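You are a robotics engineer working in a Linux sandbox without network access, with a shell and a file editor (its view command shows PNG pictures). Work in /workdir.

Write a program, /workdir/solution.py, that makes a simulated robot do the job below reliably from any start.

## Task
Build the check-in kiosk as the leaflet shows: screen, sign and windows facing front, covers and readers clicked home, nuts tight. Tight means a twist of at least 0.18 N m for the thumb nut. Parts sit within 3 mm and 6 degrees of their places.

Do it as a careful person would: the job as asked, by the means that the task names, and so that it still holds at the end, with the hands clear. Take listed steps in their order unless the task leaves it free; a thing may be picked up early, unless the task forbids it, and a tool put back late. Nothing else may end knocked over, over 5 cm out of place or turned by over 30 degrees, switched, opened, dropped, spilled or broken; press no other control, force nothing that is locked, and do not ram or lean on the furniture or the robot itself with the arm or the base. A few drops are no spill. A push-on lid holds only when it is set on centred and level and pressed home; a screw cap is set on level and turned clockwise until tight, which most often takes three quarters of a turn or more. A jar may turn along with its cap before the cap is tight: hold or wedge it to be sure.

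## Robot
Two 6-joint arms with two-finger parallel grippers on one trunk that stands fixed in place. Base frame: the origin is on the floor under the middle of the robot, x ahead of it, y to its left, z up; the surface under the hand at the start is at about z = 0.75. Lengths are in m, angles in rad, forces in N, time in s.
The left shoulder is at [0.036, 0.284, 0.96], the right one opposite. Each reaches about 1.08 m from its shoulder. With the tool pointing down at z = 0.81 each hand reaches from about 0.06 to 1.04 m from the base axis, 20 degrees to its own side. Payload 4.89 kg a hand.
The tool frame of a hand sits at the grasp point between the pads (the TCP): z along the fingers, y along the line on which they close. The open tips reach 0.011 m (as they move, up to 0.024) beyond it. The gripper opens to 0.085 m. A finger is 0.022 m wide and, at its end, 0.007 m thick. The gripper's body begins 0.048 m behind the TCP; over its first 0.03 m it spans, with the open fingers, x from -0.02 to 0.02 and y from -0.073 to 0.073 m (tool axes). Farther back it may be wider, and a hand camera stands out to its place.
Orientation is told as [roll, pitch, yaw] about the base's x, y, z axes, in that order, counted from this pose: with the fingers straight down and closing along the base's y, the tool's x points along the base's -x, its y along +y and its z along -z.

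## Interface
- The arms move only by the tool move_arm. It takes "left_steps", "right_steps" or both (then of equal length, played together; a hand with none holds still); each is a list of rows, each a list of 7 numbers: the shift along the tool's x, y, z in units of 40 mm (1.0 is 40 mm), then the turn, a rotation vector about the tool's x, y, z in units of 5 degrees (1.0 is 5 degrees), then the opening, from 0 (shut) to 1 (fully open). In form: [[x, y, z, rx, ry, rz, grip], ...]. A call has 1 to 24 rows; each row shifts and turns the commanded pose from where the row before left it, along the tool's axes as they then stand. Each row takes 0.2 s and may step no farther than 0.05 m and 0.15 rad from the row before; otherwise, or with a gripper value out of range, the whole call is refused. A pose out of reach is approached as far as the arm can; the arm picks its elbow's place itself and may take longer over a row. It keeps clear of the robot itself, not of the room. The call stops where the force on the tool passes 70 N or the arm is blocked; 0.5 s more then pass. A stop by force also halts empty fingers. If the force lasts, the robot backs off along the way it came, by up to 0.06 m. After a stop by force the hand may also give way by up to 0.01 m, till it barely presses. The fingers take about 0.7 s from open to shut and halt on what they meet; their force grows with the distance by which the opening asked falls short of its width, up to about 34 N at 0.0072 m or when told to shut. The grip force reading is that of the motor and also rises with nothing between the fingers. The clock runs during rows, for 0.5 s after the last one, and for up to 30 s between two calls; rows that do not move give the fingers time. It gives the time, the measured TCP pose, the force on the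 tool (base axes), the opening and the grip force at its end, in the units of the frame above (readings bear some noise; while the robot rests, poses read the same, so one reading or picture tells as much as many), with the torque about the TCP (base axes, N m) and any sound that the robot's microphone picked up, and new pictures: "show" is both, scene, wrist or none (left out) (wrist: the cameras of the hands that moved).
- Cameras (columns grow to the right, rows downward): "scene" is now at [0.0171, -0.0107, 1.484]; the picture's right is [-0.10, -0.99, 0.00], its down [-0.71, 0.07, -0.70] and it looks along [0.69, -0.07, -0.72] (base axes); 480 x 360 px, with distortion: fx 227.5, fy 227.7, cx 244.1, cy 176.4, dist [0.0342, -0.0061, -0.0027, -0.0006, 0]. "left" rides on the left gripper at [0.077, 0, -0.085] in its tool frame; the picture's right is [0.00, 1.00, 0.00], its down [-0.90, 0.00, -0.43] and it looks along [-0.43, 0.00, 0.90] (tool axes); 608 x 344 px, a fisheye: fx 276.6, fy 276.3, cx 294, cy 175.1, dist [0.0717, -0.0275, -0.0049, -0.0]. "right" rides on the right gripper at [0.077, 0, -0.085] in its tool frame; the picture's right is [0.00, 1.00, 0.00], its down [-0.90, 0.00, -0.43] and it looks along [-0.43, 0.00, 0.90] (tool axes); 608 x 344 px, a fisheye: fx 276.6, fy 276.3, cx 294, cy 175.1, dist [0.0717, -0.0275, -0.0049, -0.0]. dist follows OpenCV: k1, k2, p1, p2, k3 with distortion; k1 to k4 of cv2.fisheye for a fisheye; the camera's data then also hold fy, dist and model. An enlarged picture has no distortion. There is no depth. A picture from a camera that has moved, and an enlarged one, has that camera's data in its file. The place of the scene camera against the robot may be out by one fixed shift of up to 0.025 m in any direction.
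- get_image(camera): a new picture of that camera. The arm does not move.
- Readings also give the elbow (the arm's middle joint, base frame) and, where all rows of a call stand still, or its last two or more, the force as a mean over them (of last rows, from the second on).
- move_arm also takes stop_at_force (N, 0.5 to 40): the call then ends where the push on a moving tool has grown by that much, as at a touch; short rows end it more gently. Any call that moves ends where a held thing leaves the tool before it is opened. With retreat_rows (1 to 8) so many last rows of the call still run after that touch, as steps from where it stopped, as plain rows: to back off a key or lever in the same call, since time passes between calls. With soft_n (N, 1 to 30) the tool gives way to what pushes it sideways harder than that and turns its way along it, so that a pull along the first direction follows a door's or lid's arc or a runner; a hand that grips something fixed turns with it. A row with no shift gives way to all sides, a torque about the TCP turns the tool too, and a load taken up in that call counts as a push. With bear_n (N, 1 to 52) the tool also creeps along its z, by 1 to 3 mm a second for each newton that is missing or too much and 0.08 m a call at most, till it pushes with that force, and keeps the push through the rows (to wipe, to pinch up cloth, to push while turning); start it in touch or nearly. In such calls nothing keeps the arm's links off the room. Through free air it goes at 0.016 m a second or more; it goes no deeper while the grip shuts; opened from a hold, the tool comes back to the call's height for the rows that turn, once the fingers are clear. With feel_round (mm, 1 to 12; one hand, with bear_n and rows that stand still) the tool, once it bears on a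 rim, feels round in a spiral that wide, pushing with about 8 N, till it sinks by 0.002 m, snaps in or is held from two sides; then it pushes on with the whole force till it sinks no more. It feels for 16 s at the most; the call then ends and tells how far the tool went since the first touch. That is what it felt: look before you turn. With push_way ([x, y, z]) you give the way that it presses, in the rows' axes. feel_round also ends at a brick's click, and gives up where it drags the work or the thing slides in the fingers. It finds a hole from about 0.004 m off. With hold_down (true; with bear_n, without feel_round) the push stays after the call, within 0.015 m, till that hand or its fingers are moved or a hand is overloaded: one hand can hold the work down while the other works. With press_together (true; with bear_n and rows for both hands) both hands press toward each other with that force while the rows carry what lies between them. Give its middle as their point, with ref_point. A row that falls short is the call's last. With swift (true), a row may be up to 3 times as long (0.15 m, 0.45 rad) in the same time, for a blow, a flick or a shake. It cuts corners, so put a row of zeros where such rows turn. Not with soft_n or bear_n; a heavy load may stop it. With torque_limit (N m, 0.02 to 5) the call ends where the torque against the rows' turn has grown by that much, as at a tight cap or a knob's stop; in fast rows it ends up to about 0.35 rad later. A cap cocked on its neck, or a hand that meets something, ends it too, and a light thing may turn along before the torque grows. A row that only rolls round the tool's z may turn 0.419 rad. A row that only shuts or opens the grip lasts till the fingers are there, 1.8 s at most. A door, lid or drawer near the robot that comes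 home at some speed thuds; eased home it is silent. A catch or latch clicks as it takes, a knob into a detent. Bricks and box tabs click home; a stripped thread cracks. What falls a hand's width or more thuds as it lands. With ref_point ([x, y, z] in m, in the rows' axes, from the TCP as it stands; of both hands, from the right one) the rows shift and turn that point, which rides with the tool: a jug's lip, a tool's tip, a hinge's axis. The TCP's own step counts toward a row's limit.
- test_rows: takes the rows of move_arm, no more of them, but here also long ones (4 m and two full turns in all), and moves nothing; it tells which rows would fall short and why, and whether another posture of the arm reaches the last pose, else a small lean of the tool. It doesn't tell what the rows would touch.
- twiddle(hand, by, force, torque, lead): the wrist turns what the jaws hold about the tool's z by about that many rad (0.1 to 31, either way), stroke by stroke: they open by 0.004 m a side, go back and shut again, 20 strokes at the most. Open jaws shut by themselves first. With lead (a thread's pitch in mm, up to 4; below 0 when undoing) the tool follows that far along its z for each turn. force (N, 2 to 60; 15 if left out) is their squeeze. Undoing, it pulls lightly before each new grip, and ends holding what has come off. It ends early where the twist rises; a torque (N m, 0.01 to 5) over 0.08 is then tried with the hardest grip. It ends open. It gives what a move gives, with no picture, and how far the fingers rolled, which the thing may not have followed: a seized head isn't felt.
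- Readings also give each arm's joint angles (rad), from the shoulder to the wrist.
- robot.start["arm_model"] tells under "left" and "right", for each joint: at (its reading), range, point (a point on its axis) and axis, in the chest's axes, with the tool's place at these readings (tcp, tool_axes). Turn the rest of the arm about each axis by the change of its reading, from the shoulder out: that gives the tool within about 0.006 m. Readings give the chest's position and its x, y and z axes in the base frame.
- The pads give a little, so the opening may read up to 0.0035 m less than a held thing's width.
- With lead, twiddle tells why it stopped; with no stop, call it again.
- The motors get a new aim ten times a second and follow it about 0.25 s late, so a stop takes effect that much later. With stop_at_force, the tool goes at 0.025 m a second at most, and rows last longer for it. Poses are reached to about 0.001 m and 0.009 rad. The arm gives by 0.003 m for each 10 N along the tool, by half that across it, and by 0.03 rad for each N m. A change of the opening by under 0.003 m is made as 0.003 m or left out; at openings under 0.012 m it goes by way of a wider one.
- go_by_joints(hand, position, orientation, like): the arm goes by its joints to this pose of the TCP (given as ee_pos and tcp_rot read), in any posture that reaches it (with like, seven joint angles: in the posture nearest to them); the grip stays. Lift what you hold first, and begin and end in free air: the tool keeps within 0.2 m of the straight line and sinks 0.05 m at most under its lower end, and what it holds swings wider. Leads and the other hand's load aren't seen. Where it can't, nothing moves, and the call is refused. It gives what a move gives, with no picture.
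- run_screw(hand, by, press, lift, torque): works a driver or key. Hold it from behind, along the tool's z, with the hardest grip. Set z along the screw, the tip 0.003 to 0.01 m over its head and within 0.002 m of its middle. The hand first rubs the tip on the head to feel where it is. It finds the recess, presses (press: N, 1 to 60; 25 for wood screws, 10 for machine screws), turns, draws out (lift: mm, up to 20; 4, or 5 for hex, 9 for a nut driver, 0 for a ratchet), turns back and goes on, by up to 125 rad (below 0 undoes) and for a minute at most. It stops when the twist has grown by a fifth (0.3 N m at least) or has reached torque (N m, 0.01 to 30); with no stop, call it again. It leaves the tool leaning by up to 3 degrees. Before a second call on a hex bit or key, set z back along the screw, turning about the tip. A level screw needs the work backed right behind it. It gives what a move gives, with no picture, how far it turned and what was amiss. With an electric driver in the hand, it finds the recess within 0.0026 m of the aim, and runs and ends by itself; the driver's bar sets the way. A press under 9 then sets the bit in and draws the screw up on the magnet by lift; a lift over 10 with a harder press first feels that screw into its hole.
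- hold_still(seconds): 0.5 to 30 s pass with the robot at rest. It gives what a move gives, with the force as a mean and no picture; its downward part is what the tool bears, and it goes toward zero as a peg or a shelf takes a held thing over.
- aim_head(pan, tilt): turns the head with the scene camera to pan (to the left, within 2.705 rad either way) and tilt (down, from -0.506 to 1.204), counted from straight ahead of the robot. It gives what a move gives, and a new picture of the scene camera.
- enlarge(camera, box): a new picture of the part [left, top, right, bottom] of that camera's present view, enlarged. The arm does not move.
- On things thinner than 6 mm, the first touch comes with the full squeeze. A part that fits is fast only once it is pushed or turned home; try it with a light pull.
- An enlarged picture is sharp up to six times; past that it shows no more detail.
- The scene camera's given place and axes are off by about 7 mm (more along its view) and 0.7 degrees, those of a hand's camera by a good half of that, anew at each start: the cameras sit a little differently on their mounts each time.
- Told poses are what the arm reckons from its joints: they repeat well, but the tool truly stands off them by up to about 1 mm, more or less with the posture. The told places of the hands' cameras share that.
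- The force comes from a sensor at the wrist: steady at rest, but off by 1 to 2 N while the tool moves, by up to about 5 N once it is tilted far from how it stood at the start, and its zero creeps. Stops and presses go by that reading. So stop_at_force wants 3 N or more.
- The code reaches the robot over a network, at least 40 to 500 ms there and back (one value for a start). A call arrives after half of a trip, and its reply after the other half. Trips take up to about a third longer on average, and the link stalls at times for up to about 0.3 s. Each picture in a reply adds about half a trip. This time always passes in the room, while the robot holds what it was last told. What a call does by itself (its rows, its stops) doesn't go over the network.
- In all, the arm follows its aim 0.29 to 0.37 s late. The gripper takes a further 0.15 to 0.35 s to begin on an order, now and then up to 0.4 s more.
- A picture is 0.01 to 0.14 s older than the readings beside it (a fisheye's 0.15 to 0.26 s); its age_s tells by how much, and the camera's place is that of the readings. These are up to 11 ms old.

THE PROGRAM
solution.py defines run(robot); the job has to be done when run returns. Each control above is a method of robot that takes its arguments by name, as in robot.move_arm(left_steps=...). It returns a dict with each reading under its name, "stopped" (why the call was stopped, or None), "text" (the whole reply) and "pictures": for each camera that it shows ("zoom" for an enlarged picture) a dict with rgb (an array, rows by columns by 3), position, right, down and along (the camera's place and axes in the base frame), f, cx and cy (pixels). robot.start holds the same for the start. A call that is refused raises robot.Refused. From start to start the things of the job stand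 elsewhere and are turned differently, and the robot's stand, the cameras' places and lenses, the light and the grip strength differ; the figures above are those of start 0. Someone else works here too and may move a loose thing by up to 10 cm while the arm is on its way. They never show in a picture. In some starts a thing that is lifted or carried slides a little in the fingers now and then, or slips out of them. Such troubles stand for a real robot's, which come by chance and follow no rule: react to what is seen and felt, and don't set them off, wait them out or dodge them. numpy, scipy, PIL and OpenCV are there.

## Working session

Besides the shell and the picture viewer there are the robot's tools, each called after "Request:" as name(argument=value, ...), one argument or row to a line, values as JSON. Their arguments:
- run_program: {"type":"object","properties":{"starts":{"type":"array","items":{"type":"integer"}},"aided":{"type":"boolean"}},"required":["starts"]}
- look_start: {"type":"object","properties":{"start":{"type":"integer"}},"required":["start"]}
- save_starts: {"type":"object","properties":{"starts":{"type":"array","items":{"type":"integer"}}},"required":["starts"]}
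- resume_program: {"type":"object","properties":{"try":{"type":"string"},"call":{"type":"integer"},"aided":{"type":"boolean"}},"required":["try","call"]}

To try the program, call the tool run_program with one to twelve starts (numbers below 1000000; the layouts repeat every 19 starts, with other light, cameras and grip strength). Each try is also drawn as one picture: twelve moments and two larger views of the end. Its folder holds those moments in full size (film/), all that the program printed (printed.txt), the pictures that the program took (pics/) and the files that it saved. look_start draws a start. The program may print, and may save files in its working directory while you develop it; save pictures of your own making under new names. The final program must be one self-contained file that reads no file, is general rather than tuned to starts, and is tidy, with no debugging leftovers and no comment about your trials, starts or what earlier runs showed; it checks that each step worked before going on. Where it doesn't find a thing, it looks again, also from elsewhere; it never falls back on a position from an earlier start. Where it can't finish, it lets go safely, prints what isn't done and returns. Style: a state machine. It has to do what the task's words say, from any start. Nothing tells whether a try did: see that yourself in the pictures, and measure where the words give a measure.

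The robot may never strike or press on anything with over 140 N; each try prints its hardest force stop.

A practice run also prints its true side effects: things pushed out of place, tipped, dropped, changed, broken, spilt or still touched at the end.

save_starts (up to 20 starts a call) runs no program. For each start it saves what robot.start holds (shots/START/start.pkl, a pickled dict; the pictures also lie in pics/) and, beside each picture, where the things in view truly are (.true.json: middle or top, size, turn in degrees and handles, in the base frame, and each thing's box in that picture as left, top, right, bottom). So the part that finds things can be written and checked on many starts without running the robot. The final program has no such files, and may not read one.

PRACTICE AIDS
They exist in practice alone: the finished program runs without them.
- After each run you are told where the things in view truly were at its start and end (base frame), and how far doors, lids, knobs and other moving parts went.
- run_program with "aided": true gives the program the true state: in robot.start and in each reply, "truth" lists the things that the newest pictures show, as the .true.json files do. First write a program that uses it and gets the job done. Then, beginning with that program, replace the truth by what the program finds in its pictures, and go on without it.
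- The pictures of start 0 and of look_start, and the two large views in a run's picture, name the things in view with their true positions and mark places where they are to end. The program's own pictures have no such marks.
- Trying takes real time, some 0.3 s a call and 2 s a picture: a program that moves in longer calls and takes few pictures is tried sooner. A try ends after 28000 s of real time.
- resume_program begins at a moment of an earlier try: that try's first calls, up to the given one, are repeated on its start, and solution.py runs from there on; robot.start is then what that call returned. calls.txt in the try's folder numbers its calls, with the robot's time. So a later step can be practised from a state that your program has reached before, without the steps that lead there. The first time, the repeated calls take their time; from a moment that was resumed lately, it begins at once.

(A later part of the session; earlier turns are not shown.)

View /workdir/v/scenes0.png

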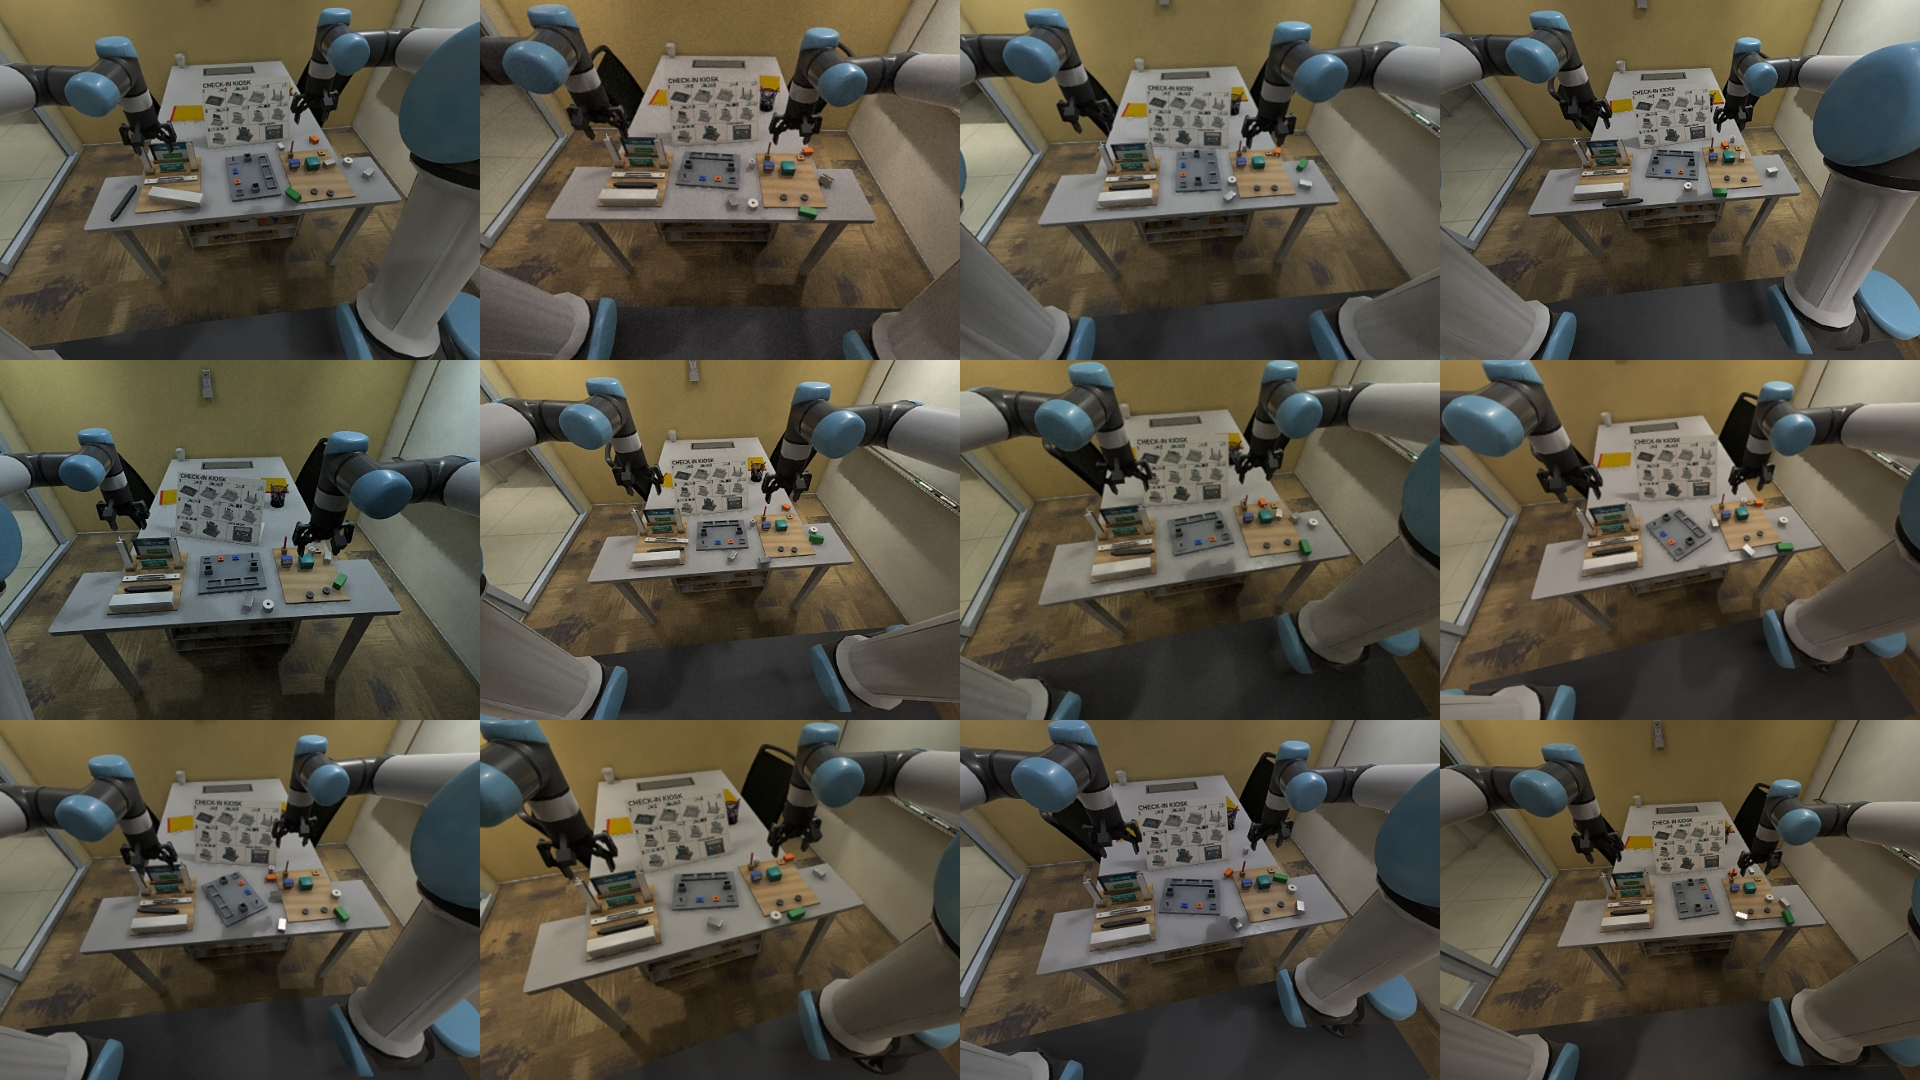

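View /workdir/v/scenes1.png

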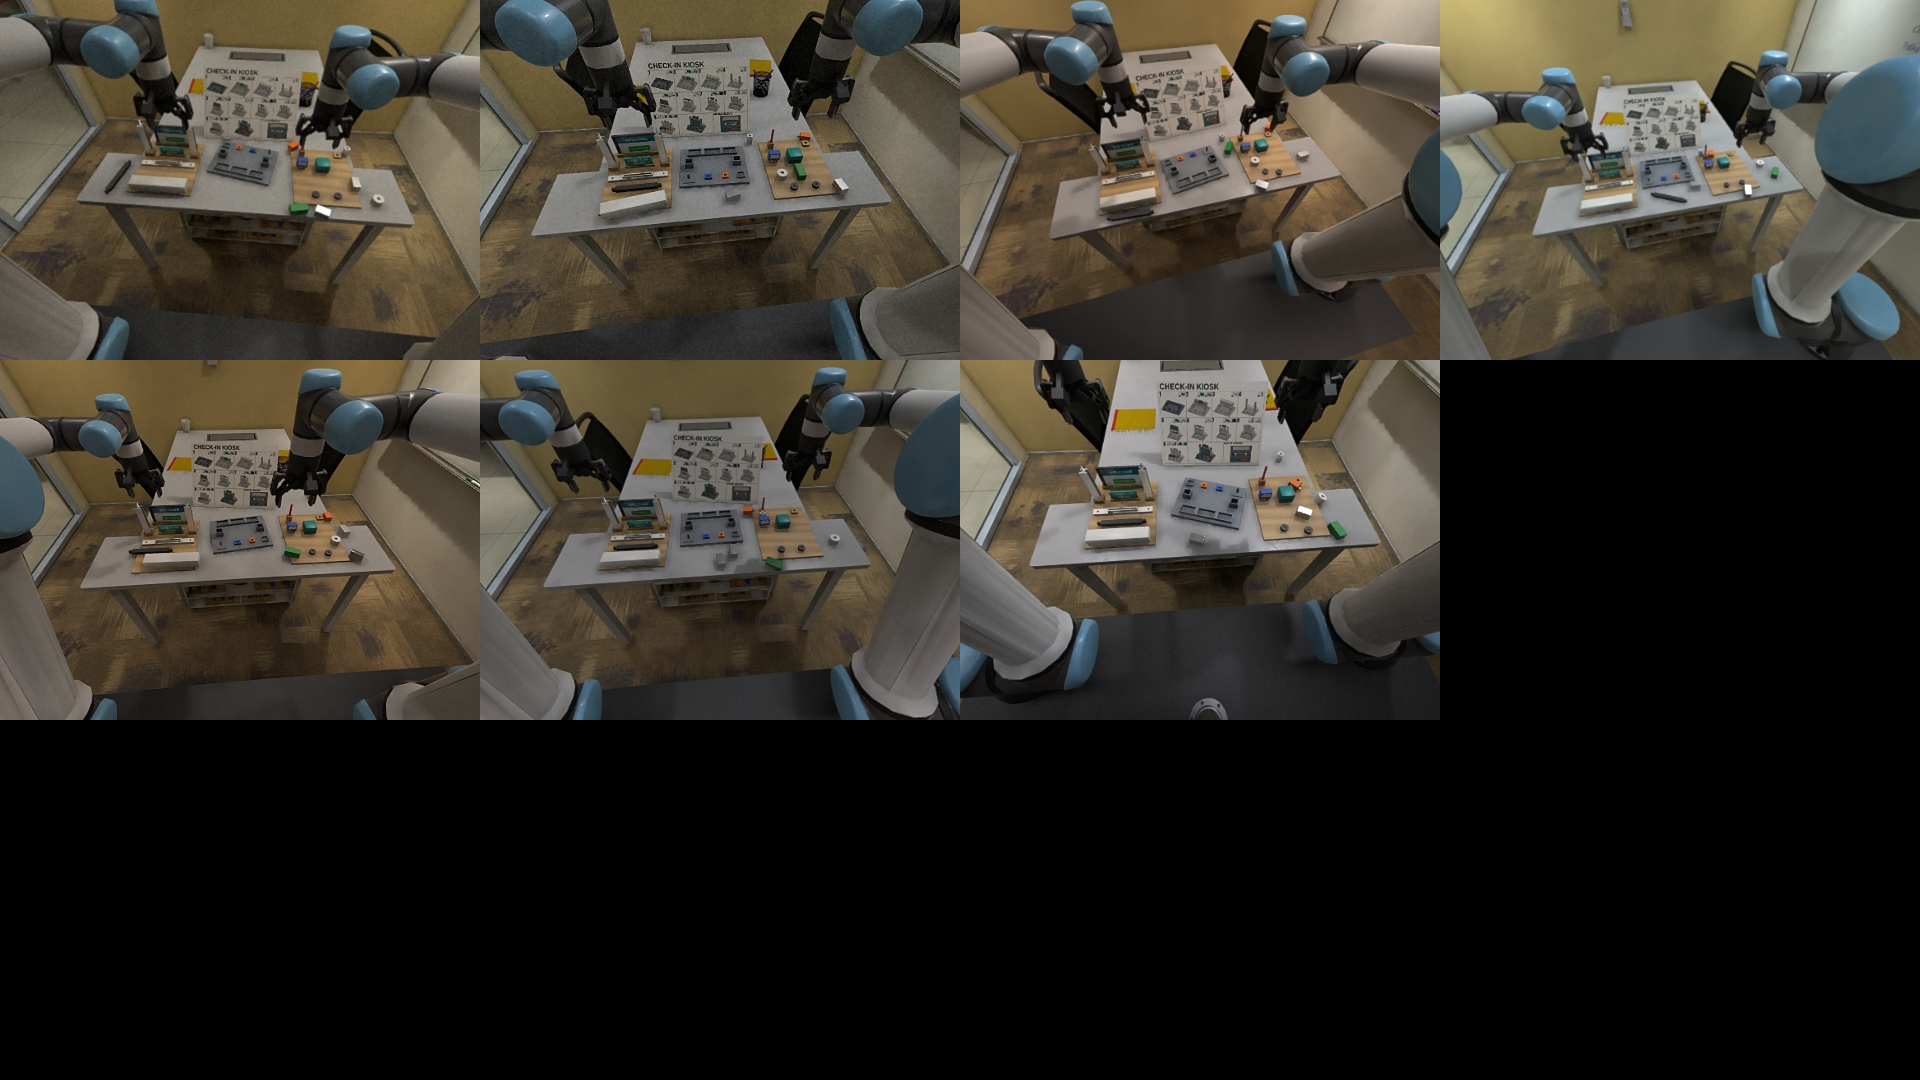

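```bash
cd /workdir; cat > solution.py <<'E'
import numpy as np, pickle
from PIL import Image
def run(robot):
    s=robot.start
    print([k for k in s])
    if 'truth' in s: print(s['truth'])
    r=robot.enlarge(camera='scene',box=[195,72,297,150])
    print(r['text']); 
    z=r['pictures']['zoom']; print({k:(v.shape if k=='rgb' else v) for k,v in z.items()})
    r=robot.enlarge(camera='scene',box=[200,80,250,118])
    r=robot.enlarge(camera='scene',box=[243,78,293,116])
    r=robot.enlarge(camera='scene',box=[202,112,252,150])
    r=robot.enlarge(camera='scene',box=[243,108,293,146])
    r=robot.enlarge(camera='right',box=[355,42,505,225])
    z=r['pictures']['zoom']; print({k:(v.shape if k=='rgb' else v) for k,v in z.items()})
    r=robot.enlarge(camera='right',box=[190,110,330,260])
    r=robot.enlarge(camera='right',box=[0,0,608,344])
    z=r['pictures']['zoom']; print({k:(v.shape if k=='rgb' else v) for k,v in z.items()})
    print(r['text'])
E
```

```text
(no output)
```

Request:
run_program(
  starts=[0],
  aided=true,
)

```text
start 0: the program ran to its end; ended at 1 s after 8 calls; force stops 0; side effects: none; picture: runs/002_start0/film.png
truly, at the start (base frame, m): kiosk base middle [0.702, -0.128, 0.772], turned -177.0 degrees; ballast block middle [0.645, -0.625, 0.765], turned -55.0 degrees; ballast block middle [0.714, -0.477, 0.774], turned 105.0 degrees; power pack middle [0.561, -0.276, 0.772], turned 31.0 degrees; frame post middle [0.765, 0.308, 0.845], turned -90.0 degrees; frame post middle [0.765, 0.116, 0.845], turned -90.0 degrees; tablet sill middle [0.612, 0.381, 0.758], turned 163.0 degrees; check-in tablet middle [0.83, 0.212, 0.811], turned -90.0 degrees; frame rail middle [0.703, 0.212, 0.769], turned -90.0 degrees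; header sign middle [0.765, 0.212, 0.782], turned -90.0 degrees; label roll middle [0.724, -0.568, 0.764], turned 51.0 degrees; stylus holder middle [0.874, -0.294, 0.761], turned -165.0 degrees; stylus middle [0.794, -0.323, 0.806], turned -88.0 degrees; ballast cover middle [0.598, 0.179, 0.777], turned -107.0 degrees; thumb nut middle [0.571, -0.364, 0.766], turned -88.0 degrees; thumb nut middle [0.556, -0.424, 0.766], turned -116.0 degrees
truly, at the end (base frame, m): kiosk base middle [0.702, -0.128, 0.772], turned -177.0 degrees; ballast block middle [0.645, -0.625, 0.765], turned -55.0 degrees; ballast block middle [0.714, -0.477, 0.774], turned 105.0 degrees; power pack middle [0.561, -0.276, 0.772], turned 31.0 degrees; frame post middle [0.765, 0.308, 0.845], turned -90.0 degrees; frame post middle [0.765, 0.116, 0.845], turned -90.0 degrees; tablet sill middle [0.612, 0.381, 0.758], turned 163.0 degrees; check-in tablet middle [0.83, 0.212, 0.811], turned -90.0 degrees; frame rail middle [0.703, 0.212, 0.769], turned -90.0 degrees; header sign middle [0.765, 0.212, 0.782], turned -90.0 degrees; label roll middle [0.724, -0.568, 0.764], turned 51.0 degrees; stylus holder middle [0.874, -0.294, 0.761], turned -165.0 degrees; stylus middle [0.794, -0.323, 0.806], turned -88.0 degrees; ballast cover middle [0.598, 0.179, 0.777], turned -107.0 degrees; thumb nut middle [0.571, -0.364, 0.766], turned -88.0 degrees; thumb nut middle [0.556, -0.424, 0.766], turned -116.0 degrees
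t': 0, 'foot_top_z': [0.759, 0.931]}, {'name': 'frame post', 'centre': [0.765, 0.116, 0.845], 'size': [0.024, 0.022, 0.172], 'yaw': -90.0, 'tilt': 0, 'foot_top_z': [0.759, 0.931]}, {'name': 'tablet sill', 'centre': [0.612, 0.381, 0.758], 'size': [0.172, 0.02, 0.016], 'yaw': 163.0, 'tilt': 0, 'foot_top_z': [0.75, 0.766]}, {'name': 'check-in tablet', 'centre': [0.83, 0.212, 0.811], 'size': [0.172, 0.009, 0.105], 'yaw': -90.0, 'tilt': 0, 'foot_top_z': [0.759, 0.864]}, {'name': 'frame rail', 'centre': [0.703, 0.212, 0.769], 'size': [0.216, 0.024, 0.021], 'yaw': -90.0, 'tilt': 0, 'foot_top_z': [0.759, 0.78]}, {'name': 'header sign', 'centre': [0.765, 0.212, 0.782], 'size': [0.1, 0.006, 0.046], 'yaw': -90.0, 'tilt': 0, 'foot_top_z': [0.759, 0.805]}, {'name': 'label roll', 'centre': [0.724, -0.568, 0.764], 'size': [0.038, 0.038, 0.028], 'yaw': 51.0, 'tilt': 0, 'foot_top_z': [0.75, 0.778]}, {'name': 'stylus holder', 'centre': [0.874, -0.294, 0.761], 'size': [0.022, 0.022, 0.04], 'yaw': -165.0, 'tilt': 90, 'foot_top_z': [0.75, 0.772]}, {'name': 'stylus', 'centre': [0.794, -0.323, 0.806], 'size': [0.009, 0.009, 0.095], 'yaw': -88.0, 'tilt': 0, 'foot_top_z': [0.759, 0.854]}, {'name': 'ballast cover', 'centre': [0.598, 0.179, 0.777], 'size': [0.207, 0.045, 0.036], 'yaw': -107.0, 'tilt': 0, 'foot_top_z': [0.759, 0.795]}, {'name': 'thumb nut', 'centre': [0.571, -0.364, 0.766], 'size': [0.028, 0.028, 0.015], 'yaw': -88.0, 'tilt': 0, 'foot_top_z': [0.759, 0.774]}, {'name': 'thumb nut', 'centre': [0.556, -0.424, 0.766], 'size': [0.028, 0.028, 0.015], 'yaw': -116.0, 'tilt': 0, 'foot_top_z': [0.759, 0.774]}]
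4.65 times; it has an f, cx and cy of its own
{'position': array([ 0.0171, -0.0107,  1.484 ]), 'right': array([-0.1032, -0.9947,  0.    ]), 'down': array([-0.714 ,  0.0741, -0.6962]), 'along': array([ 0.6925, -0.0718, -0.7179]), 'f': 1059.0, 'cx': 230.9, 'cy': 480.5, 'age_s': 0.046, 'rgb': (358, 480, 3)}
{'position': array([ 0.5896, -0.324 ,  1.1246]), 'right': array([0.0012, 1.    , 0.0014]), 'down': array([ 0.902 , -0.0016,  0.4318]), 'along': array([ 4.318e-01,  9.000e-04, -9.020e-01]), 'f': 713.3, 'cx': -134.2, 'cy': 451.7, 'age_s': 0.158, 'rgb': (608, 608, 3)}
{'position': array([ 0.5896, -0.324 ,  1.1246]), 'right': array([0.0012, 1.    , 0.0014]), 'down': array([ 0.902 , -0.0016,  0.4318]), 'along': array([ 4.318e-01,  9.000e-04, -9.020e-01]), 'f': 141.8, 'cx': 303.8, 'cy': 303.8, 'age_s': 0.173, 'rgb': (608, 608, 3)}
0.51 times; it has an f, cx and cy of its own
```

```bash
cd /workdir; ls -R runs | head -60; cat runs/002_start0/calls.txt; head -c 3000 runs/002_start0/printed.txt
```

```text
runs:
002_start0

runs/002_start0:
calls.txt
film
film.png
pics
printed.txt
solution.py

runs/002_start0/film:
00_0s.png
01_0s.png
02_0s.png
03_0s.png
04_0s.png
05_0s.png
06_1s.png
07_1s.png
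08_1s.png
09_1s.png
10_1s.png
11_1s.png

runs/002_start0/pics:
000_left.json
000_left.png
000_right.json
000_right.png
000_scene.json
000_scene.png
001_zoom.json
001_zoom.png
002_zoom.json
002_zoom.png
003_zoom.json
003_zoom.png
004_zoom.json
004_zoom.png
005_zoom.json
005_zoom.png
006_zoom.json
006_zoom.png
007_zoom.json
007_zoom.png
008_zoom.json
008_zoom.png
1 0.1 s enlarge
2 0.2 s enlarge
3 0.4 s enlarge
4 0.6 s enlarge
5 0.7 s enlarge
6 0.9 s enlarge
7 1.1 s enlarge
8 1.2 s enlarge
['stopped', 'text', 't', 'left_ee_pos', 'left_tcp_rot', 'left_ft_force', 'left_moment', 'left_grip_width', 'left_grasp_force', 'left_joint angles', 'left_elbow', 'right_ee_pos', 'right_tcp_rot', 'right_ft_force', 'right_moment', 'right_grip_width', 'right_grasp_force', 'right_joint angles', 'right_elbow', 'chest position', 'chest axes', 'head pan, tilt', 'truth', 'pictures', 'arm_model']
[{'name': 'kiosk base', 'centre': [0.702, -0.128, 0.772], 'size': [0.26, 0.2, 0.045], 'yaw': -177.0, 'tilt': 0, 'foot_top_z': [0.75, 0.795]}, {'name': 'ballast block', 'centre': [0.645, -0.625, 0.765], 'size': [0.05, 0.028, 0.03], 'yaw': -55.0, 'tilt': 0, 'foot_top_z': [0.75, 0.78]}, {'name': 'ballast block', 'centre': [0.714, -0.477, 0.774], 'size': [0.05, 0.028, 0.03], 'yaw': 105.0, 'tilt': 0, 'foot_top_z': [0.759, 0.789]}, {'name': 'power pack', 'centre': [0.561, -0.276, 0.772], 'size': [0.062, 0.028, 0.03], 'yaw': 31.0, 'tilt': 17, 'foot_top_z': [0.75, 0.795]}, {'name': 'frame post', 'centre': [0.765, 0.308, 0.845], 'size': [0.024, 0.022, 0.172], 'yaw': -90.0, 'tilt': 0, 'foot_top_z': [0.759, 0.931]}, {'name': 'frame post', 'centre': [0.765, 0.116, 0.845], 'size': [0.024, 0.022, 0.172], 'yaw': -90.0, 'tilt': 0, 'foot_top_z': [0.759, 0.931]}, {'name': 'tablet sill', 'centre': [0.612, 0.381, 0.758], 'size':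 [0.172, 0.02, 0.016], 'yaw': 163.0, 'tilt': 0, 'foot_top_z': [0.75, 0.766]}, {'name': 'check-in tablet', 'centre': [0.83, 0.212, 0.811], 'size': [0.172, 0.009, 0.105], 'yaw': -90.0, 'tilt': 0, 'foot_top_z': [0.759, 0.864]}, {'name': 'frame rail', 'centre': [0.703, 0.212, 0.769], 'size': [0.216, 0.024, 0.021], 'yaw': -90.0, 'tilt': 0, 'foot_top_z': [0.759, 0.78]}, {'name': 'header sign', 'centre': [0.765, 0.212, 0.782], 'size': [0.1, 0.006, 0.046], 'yaw': -90.0, 'tilt': 0, 'foot_top_z': [0.759, 0.805]}, {'name': 'label roll', 'centre': [0.724, -0.568, 0.764], 'size': [0.038, 0.038, 0.028], 'yaw': 51.0, 'tilt': 0, 'foot_top_z': [0.75, 0.778]}, {'name': 'stylus holder', 'centre': [0.874, -0.294, 0.761], 'size': [0.022, 0.022, 0.04], 'yaw': -165.0, 'tilt': 90, 'foot_top_z': [0.75, 0.772]}, {'name': 'stylus', 'centre': [0.794, -0.323, 0.806], 'size': [0.009, 0.009, 0.095], 'yaw': -88.0, 'tilt': 0, 'foot_top_z': [0.759, 0.854]}, {'name': 'ballast cover', 'centre': [0.598, 0.179, 0.777], 'size': [0.207, 0.045, 0.036], 'yaw': -107.0, 'tilt': 0, 'foot_top_z': [0.759, 0.795]}, {'name': 'thumb nut', 'centre': [0.571, -0.364, 0.766], 'size': [0.028, 0.028, 0.015], 'yaw': -88.0, 'tilt': 0, 'foot_top_z': [0.759, 0.774]}, {'name': 'thumb nut', 'centre': [0.556, -0.424, 0.766], 'size': [0.028, 0.028, 0.015], 'yaw': -116.0, 'tilt': 0, 'foot_top_z': [0.759, 0.774]}]
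4.65 times; it has an f, cx and cy of its own
{'position': array([ 0.0171, -0.0107,  1.484 ]), 'right': array([-0.1032, -0.9947,  0.    ]), 'down': array([-0.714 ,  0.0741, -0.6962]), 'along': array([ 0.6925, -0.0718, -0.7179]), 'f': 1059.0, 'cx': 230.9, 'cy': 480.5, 'age_s': 0.046, 'rgb': (358, 480, 3)}
{'positio
```

```bash
cd /workdir; cat > mont.py <<'E'
import sys
from PIL import Image
def mont(files,out,cols=2,scale=1.0):
    ims=[Image.open(f).convert('RGB') for f in files]
    ims=[i.resize((int(i.width*scale),int(i.height*scale)),Image.LANCZOS) for i in ims]
    w=max(i.width for i in ims);h=max(i.height for i in ims)
    rows=(len(ims)+cols-1)//cols
    W=Image.new('RGB',(w*cols,h*rows))
    for k,i in enumerate(ims): W.paste(i,((k%cols)*w,(k//cols)*h))
    W.save(out)
if __name__=='__main__':
    mont(sys.argv[4:],sys.argv[1],int(sys.argv[2]),float(sys.argv[3]))
E
P=runs/002_start0/pics; python3 mont.py v/a.png 2 1.6 $P/002_zoom.png $P/003_zoom.png $P/004_zoom.png $P/005_zoom.png;  python3 mont.py v/b.png 2 1.3 $P/006_zoom.png $P/007_zoom.png
```

```text
(no output)
```

View /workdir/v/a.png

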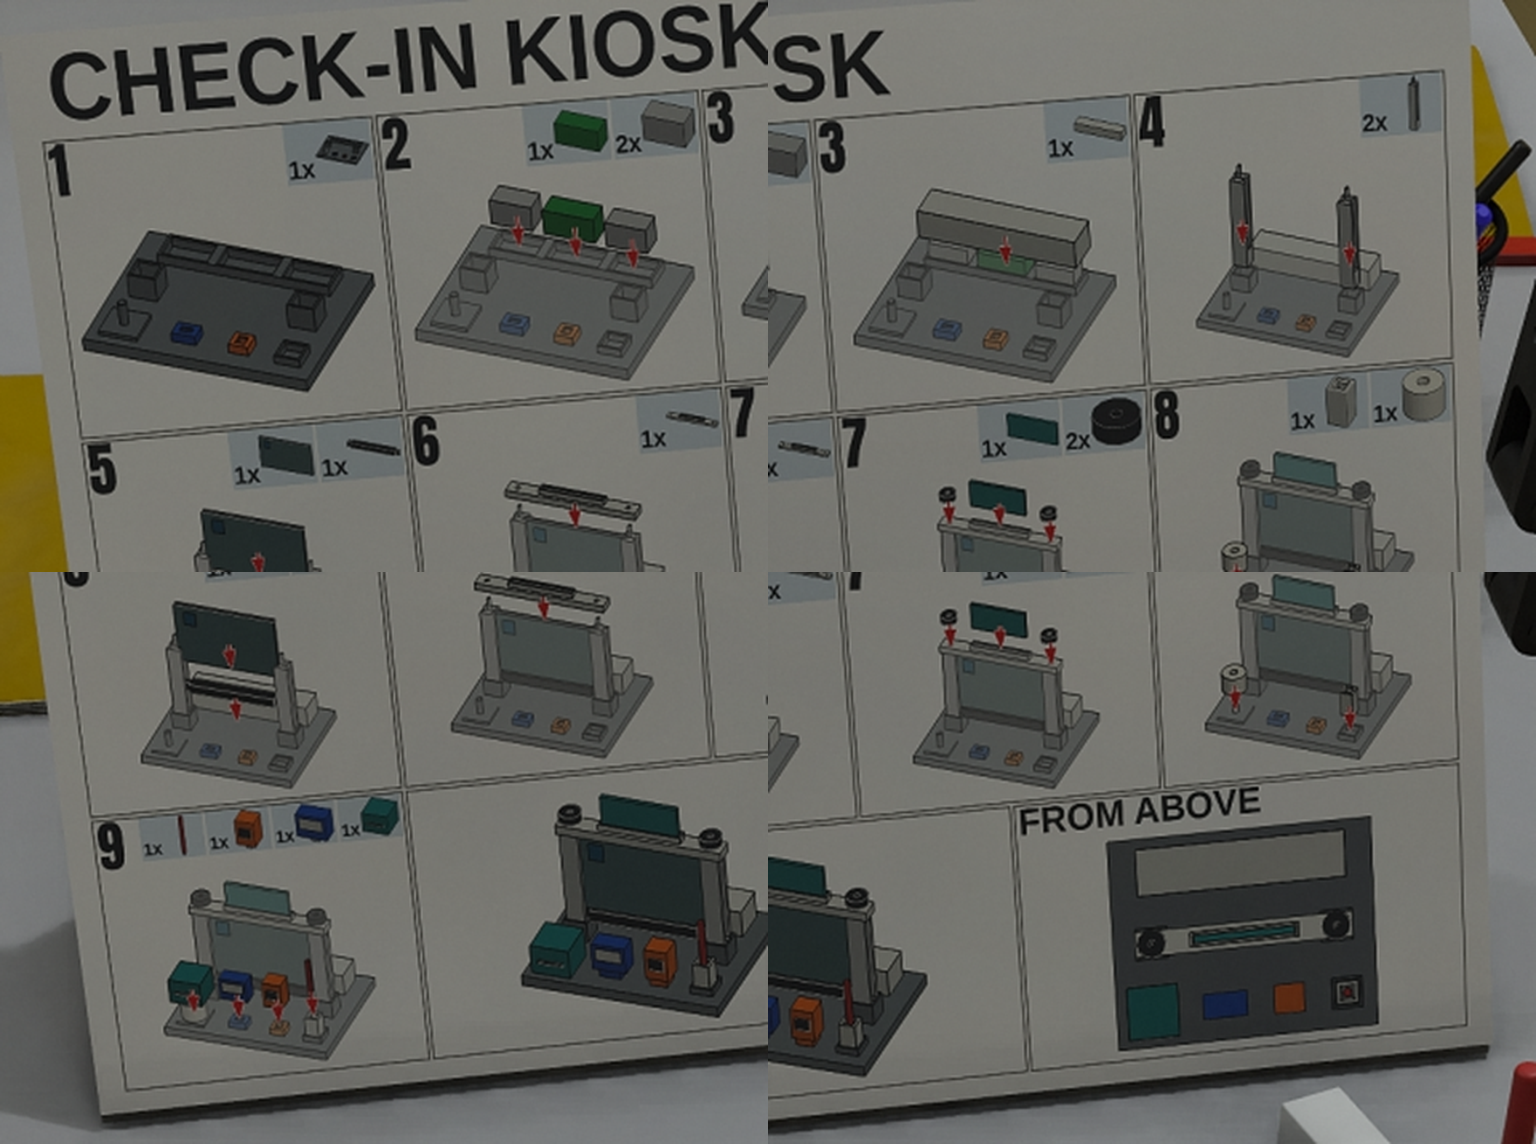

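View /workdir/v/b.png

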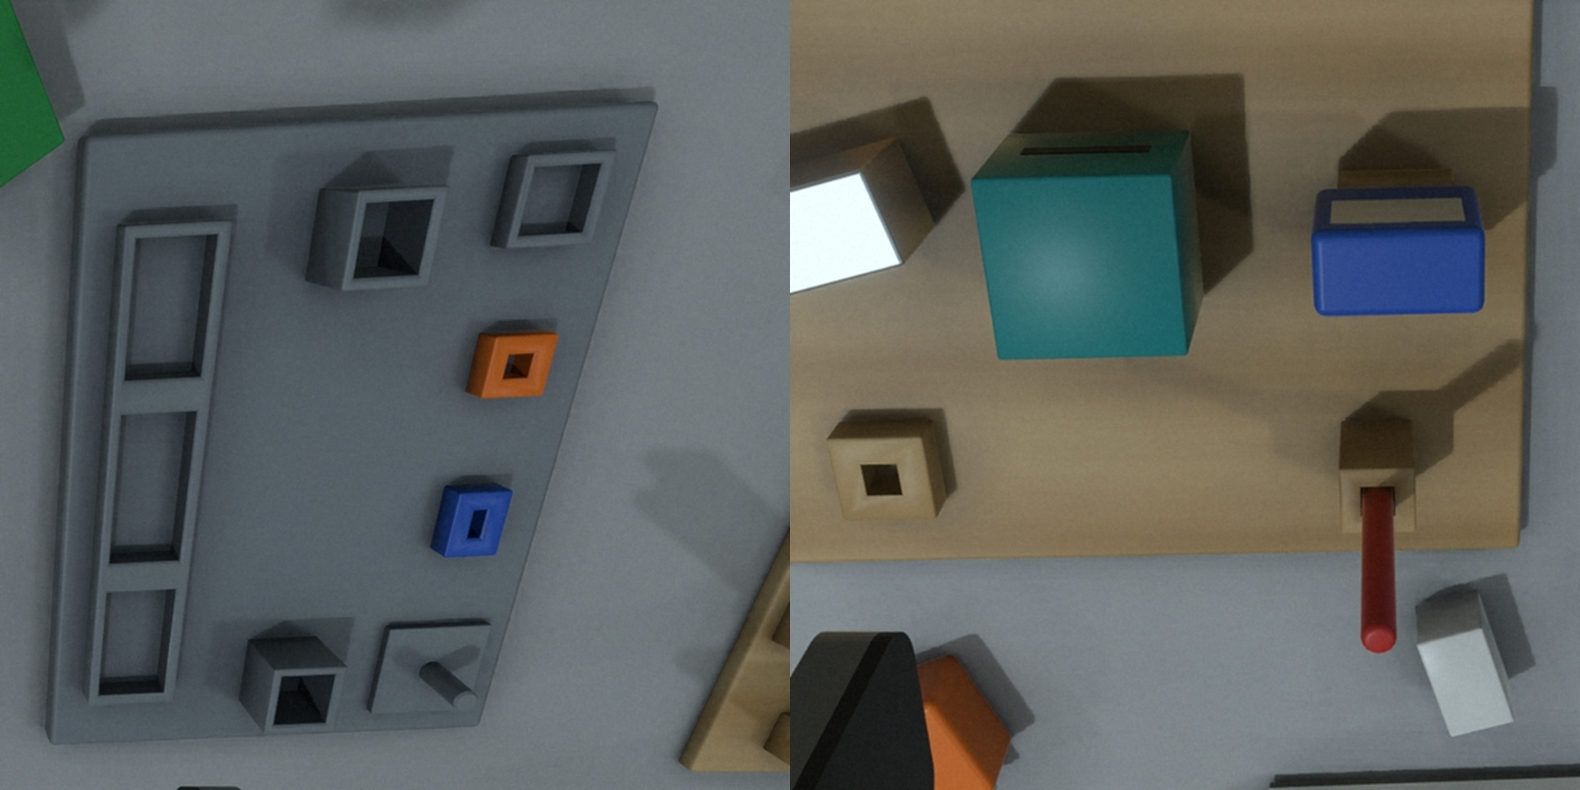

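```bash
cd /workdir; python3 - <<'E'
import json,pickle
for s in range(19):
    seen={}
    for c in ['scene','left','right']:
        for t in json.load(open(f'/workdir/shots/{s}/pics/000_{c}.true.json'))['things']:
            seen[(t['name'],tuple(t['centre']))]=t
    out=[]
    for t in seen.values():
        if t['name'] in('frame post','check-in tablet','header sign','stylus'): 
            if t['tilt']==0 and t['name']!='check-in tablet': continue
        n=t['name'].split()[-1]
        out.append(f"{n}({t['centre'][0]:.2f},{t['centre'][1]:.2f},y{t['yaw']:.0f}"+(f",T{t['tilt']}" if t['tilt'] else '')+')')
    print(s,' '.join(out))
E
python3 mont.py v/a.png 3 1.0 $(for s in 1 2 3 4 5 6 7 8 9; do echo shots/$s/pics/000_right.png; done); python3 mont.py v/b.png 3 1.0 $(for s in 10 11 12 13 14 15 16 17 18; do echo shots/$s/pics/000_right.png; done)
```

```text
0 base(0.70,-0.13,y-177) block(0.65,-0.62,y-55) block(0.71,-0.48,y105) pack(0.56,-0.28,y31,T17) sill(0.61,0.38,y163) tablet(0.83,0.21,y-90) rail(0.70,0.21,y-90) roll(0.72,-0.57,y51) holder(0.87,-0.29,y-165,T90) cover(0.60,0.18,y-107) nut(0.57,-0.36,y-88) nut(0.56,-0.42,y-116)
1 base(0.70,0.07,y-95) block(0.52,-0.03,y16) block(0.63,-0.41,y46,T22) pack(0.48,-0.30,y73) sill(0.60,0.36,y-90) tablet(0.78,0.36,y-90) rail(0.65,0.36,y-90) roll(0.51,-0.10,y-46) holder(0.72,-0.11,y-18) cover(0.54,0.36,y-90) nut(0.54,-0.22,y-90) nut(0.54,-0.30,y-90)
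2 base(0.74,-0.03,y178) block(0.59,-0.48,y-115) block(0.56,-0.15,y-51) pack(0.71,-0.52,y134) sill(0.65,0.27,y-90) tablet(0.83,0.28,y-90) rail(0.70,0.27,y-90) roll(0.65,-0.17,y16) holder(0.85,-0.28,y-123) cover(0.58,0.27,y-90) nut(0.59,-0.27,y-90) nut(0.59,-0.35,y77)
3 base(0.74,-0.03,y-100) block(0.63,-0.50,y-80) block(0.74,-0.38,y-21) pack(0.53,-0.22,y84) sill(0.52,0.21,y92) tablet(0.83,0.31,y-90) rail(0.70,0.31,y-90) roll(0.58,-0.08,y43) holder(0.89,-0.38,y157) cover(0.58,0.31,y-90) nut(0.61,-0.27,y-171) nut(0.59,-0.35,y-90)
4 base(0.72,-0.00,y92) block(0.56,-0.06,y-22) block(0.76,-0.41,y-21) pack(0.63,-0.41,y135) sill(0.65,0.31,y-90) tablet(0.83,0.31,y-90) rail(0.70,0.31,y-90) roll(0.54,-0.13,y-44) holder(0.80,-0.35,y35) cover(0.58,0.31,y-90) nut(0.58,-0.28,y-178) nut(0.59,-0.35,y-90)
5 base(0.68,-0.04,y-91) block(0.52,-0.08,y-35) block(0.49,-0.23,y-85,T22) pack(0.59,-0.52,y-110,T21) sill(0.58,0.23,y92) tablet(0.78,0.26,y-90) rail(0.65,0.23,y82) roll(0.65,-0.53,y-105) holder(0.73,-0.22,y40) cover(0.54,0.26,y-90) nut(0.54,-0.32,y-90) nut(0.53,-0.38,y-60)
6 base(0.58,-0.10,y-85) block(0.60,-0.48,y153) block(0.57,-0.55,y120,T13) pack(0.41,-0.51,y-9) sill(0.51,0.18,y85) tablet(0.68,0.21,y-90) rail(0.55,0.21,y-90) roll(0.53,-0.61,y-54) holder(0.71,-0.34,y-65) cover(0.43,0.21,y-90) nut(0.45,-0.37,y-91) nut(0.45,-0.46,y5)
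7 base(0.61,-0.09,y-154) block(0.43,-0.36,y30,T11) block(0.61,-0.27,y180) pack(0.42,-0.52,y81,T90) sill(0.55,0.20,y-91) tablet(0.73,0.20,y-91) rail(0.61,0.20,y-91) roll(0.56,-0.59,y88) holder(0.71,-0.45,y-130) cover(0.49,0.20,y-91) nut(0.50,-0.39,y-136) nut(0.51,-0.45,y-172)
8 base(0.61,-0.03,y25) block(0.59,-0.22,y78,T12) block(0.44,-0.21,y163) pack(0.46,-0.46,y-165) sill(0.56,0.29,y-97) tablet(0.73,0.26,y-90) rail(0.60,0.26,y-90) roll(0.57,-0.48,y-65) holder(0.75,-0.23,y152) cover(0.48,0.26,y-90) nut(0.49,-0.32,y-90) nut(0.49,-0.40,y-90)
9 base(0.71,-0.16,y-102) block(0.52,-0.15,y51) block(0.65,-0.67,y15) pack(0.48,-0.46,y98) sill(0.60,0.16,y-90) tablet(0.78,0.16,y-90) rail(0.65,0.16,y-90) roll(0.48,-0.38,y-107) holder(0.79,-0.42,y-57) cover(0.54,0.16,y-90) nut(0.54,-0.42,y-90) nut(0.54,-0.50,y-90)
10 base(0.59,-0.07,y-104) block(0.43,-0.51,y156) block(0.41,-0.23,y-160) pack(0.60,-0.50,y59) sill(0.50,0.21,y-90) tablet(0.68,0.21,y-90) rail(0.55,0.21,y-90) roll(0.53,-0.52,y22) holder(0.83,-0.41,y-161) cover(0.43,0.21,y-90) nut(0.44,-0.37,y-90) nut(0.46,-0.44,y-145)
11 base(0.68,-0.12,y5) block(0.51,-0.31,y60) block(0.58,-0.55,y15) pack(0.49,-0.53,y2,T13) sill(0.60,0.21,y-90) tablet(0.78,0.21,y-90) rail(0.65,0.21,y-90) roll(0.61,-0.49,y-163) holder(0.84,-0.48,y-18,T90) cover(0.54,0.21,y-90) nut(0.54,-0.37,y-90) nut(0.54,-0.45,y-90)
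12 base(0.76,0.06,y78) block(0.52,-0.24,y-112,T90) block(0.65,-0.37,y178) pack(0.53,-0.15,y101,T90) sill(0.63,0.54,y-8) tablet(0.83,0.36,y-90) rail(0.70,0.36,y-90) roll(0.59,-0.44,y-28) holder(0.83,-0.37,y15) cover(0.58,0.36,y-90) nut(0.59,-0.22,y-90) nut(0.59,-0.30,y-90)
13 base(0.69,-0.04,y-91) block(0.52,-0.48,y-170) block(0.53,-0.10,y104) pack(0.61,-0.36,y0) sill(0.60,0.24,y-89) tablet(0.78,0.24,y-89) rail(0.66,0.24,y-89) roll(0.60,-0.29,y-97) holder(0.82,-0.21,y173) cover(0.52,0.23,y99) nut(0.54,-0.32,y-90) nut(0.54,-0.40,y-90)
14 base(0.60,-0.12,y100) block(0.54,-0.63,y94) block(0.43,-0.38,y-128,T27) pack(0.67,-0.31,y-32,T21) sill(0.42,0.16,y-93) tablet(0.73,0.16,y-90) rail(0.60,0.16,y-90) roll(0.55,-0.40,y-168) holder(0.75,-0.30,y125) cover(0.48,0.16,y-90) nut(0.49,-0.42,y-90) nut(0.48,-0.48,y-23)
15 base(0.81,-0.12,y-90) block(0.67,-0.24,y83) block(0.58,-0.46,y-17,T12) pack(0.67,-0.66,y-35) sill(0.63,-0.10,y63) tablet(0.88,0.16,y-90) rail(0.75,0.16,y-90) roll(0.75,-0.61,y17) holder(0.90,-0.32,y171) cover(0.64,0.16,y-90) nut(0.64,-0.38,y-88) nut(0.64,-0.46,y-88)
16 base(0.74,-0.05,y-84) block(0.72,-0.52,y-173,T90) block(0.57,-0.51,y47,T21) pack(0.60,-0.25,y70) sill(0.65,0.33,y-90) tablet(0.83,0.26,y-90) rail(0.70,0.26,y-90) roll(0.65,-0.45,y168) holder(1.00,-0.44,y138) cover(0.59,0.23,y-91) nut(0.60,-0.34,y28) nut(0.59,-0.40,y-90)
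17 base(0.75,0.00,y-88) block(0.56,-0.03,y-171) block(0.60,-0.08,y0) pack(0.53,-0.23,y59,T26) sill(0.65,0.30,y-90) tablet(0.83,0.30,y-90) rail(0.71,0.30,y-90) roll(0.63,-0.50,y97) holder(0.78,-0.23,y-57) cover(0.59,0.30,y-90) nut(0.59,-0.27,y-90) nut(0.59,-0.35,y-90)
18 base(0.58,-0.07,y71) block(0.41,-0.00,y69) block(0.49,-0.40,y-121) pack(0.41,-0.50,y15,T90) sill(0.50,0.26,y-90) tablet(0.68,0.26,y-90) rail(0.55,0.26,y-90) roll(0.56,-0.49,y-173,T20) holder(0.80,-0.39,y-139) cover(0.43,0.26,y-90) nut(0.43,-0.32,y-90) nut(0.42,-0.40,y173)
```

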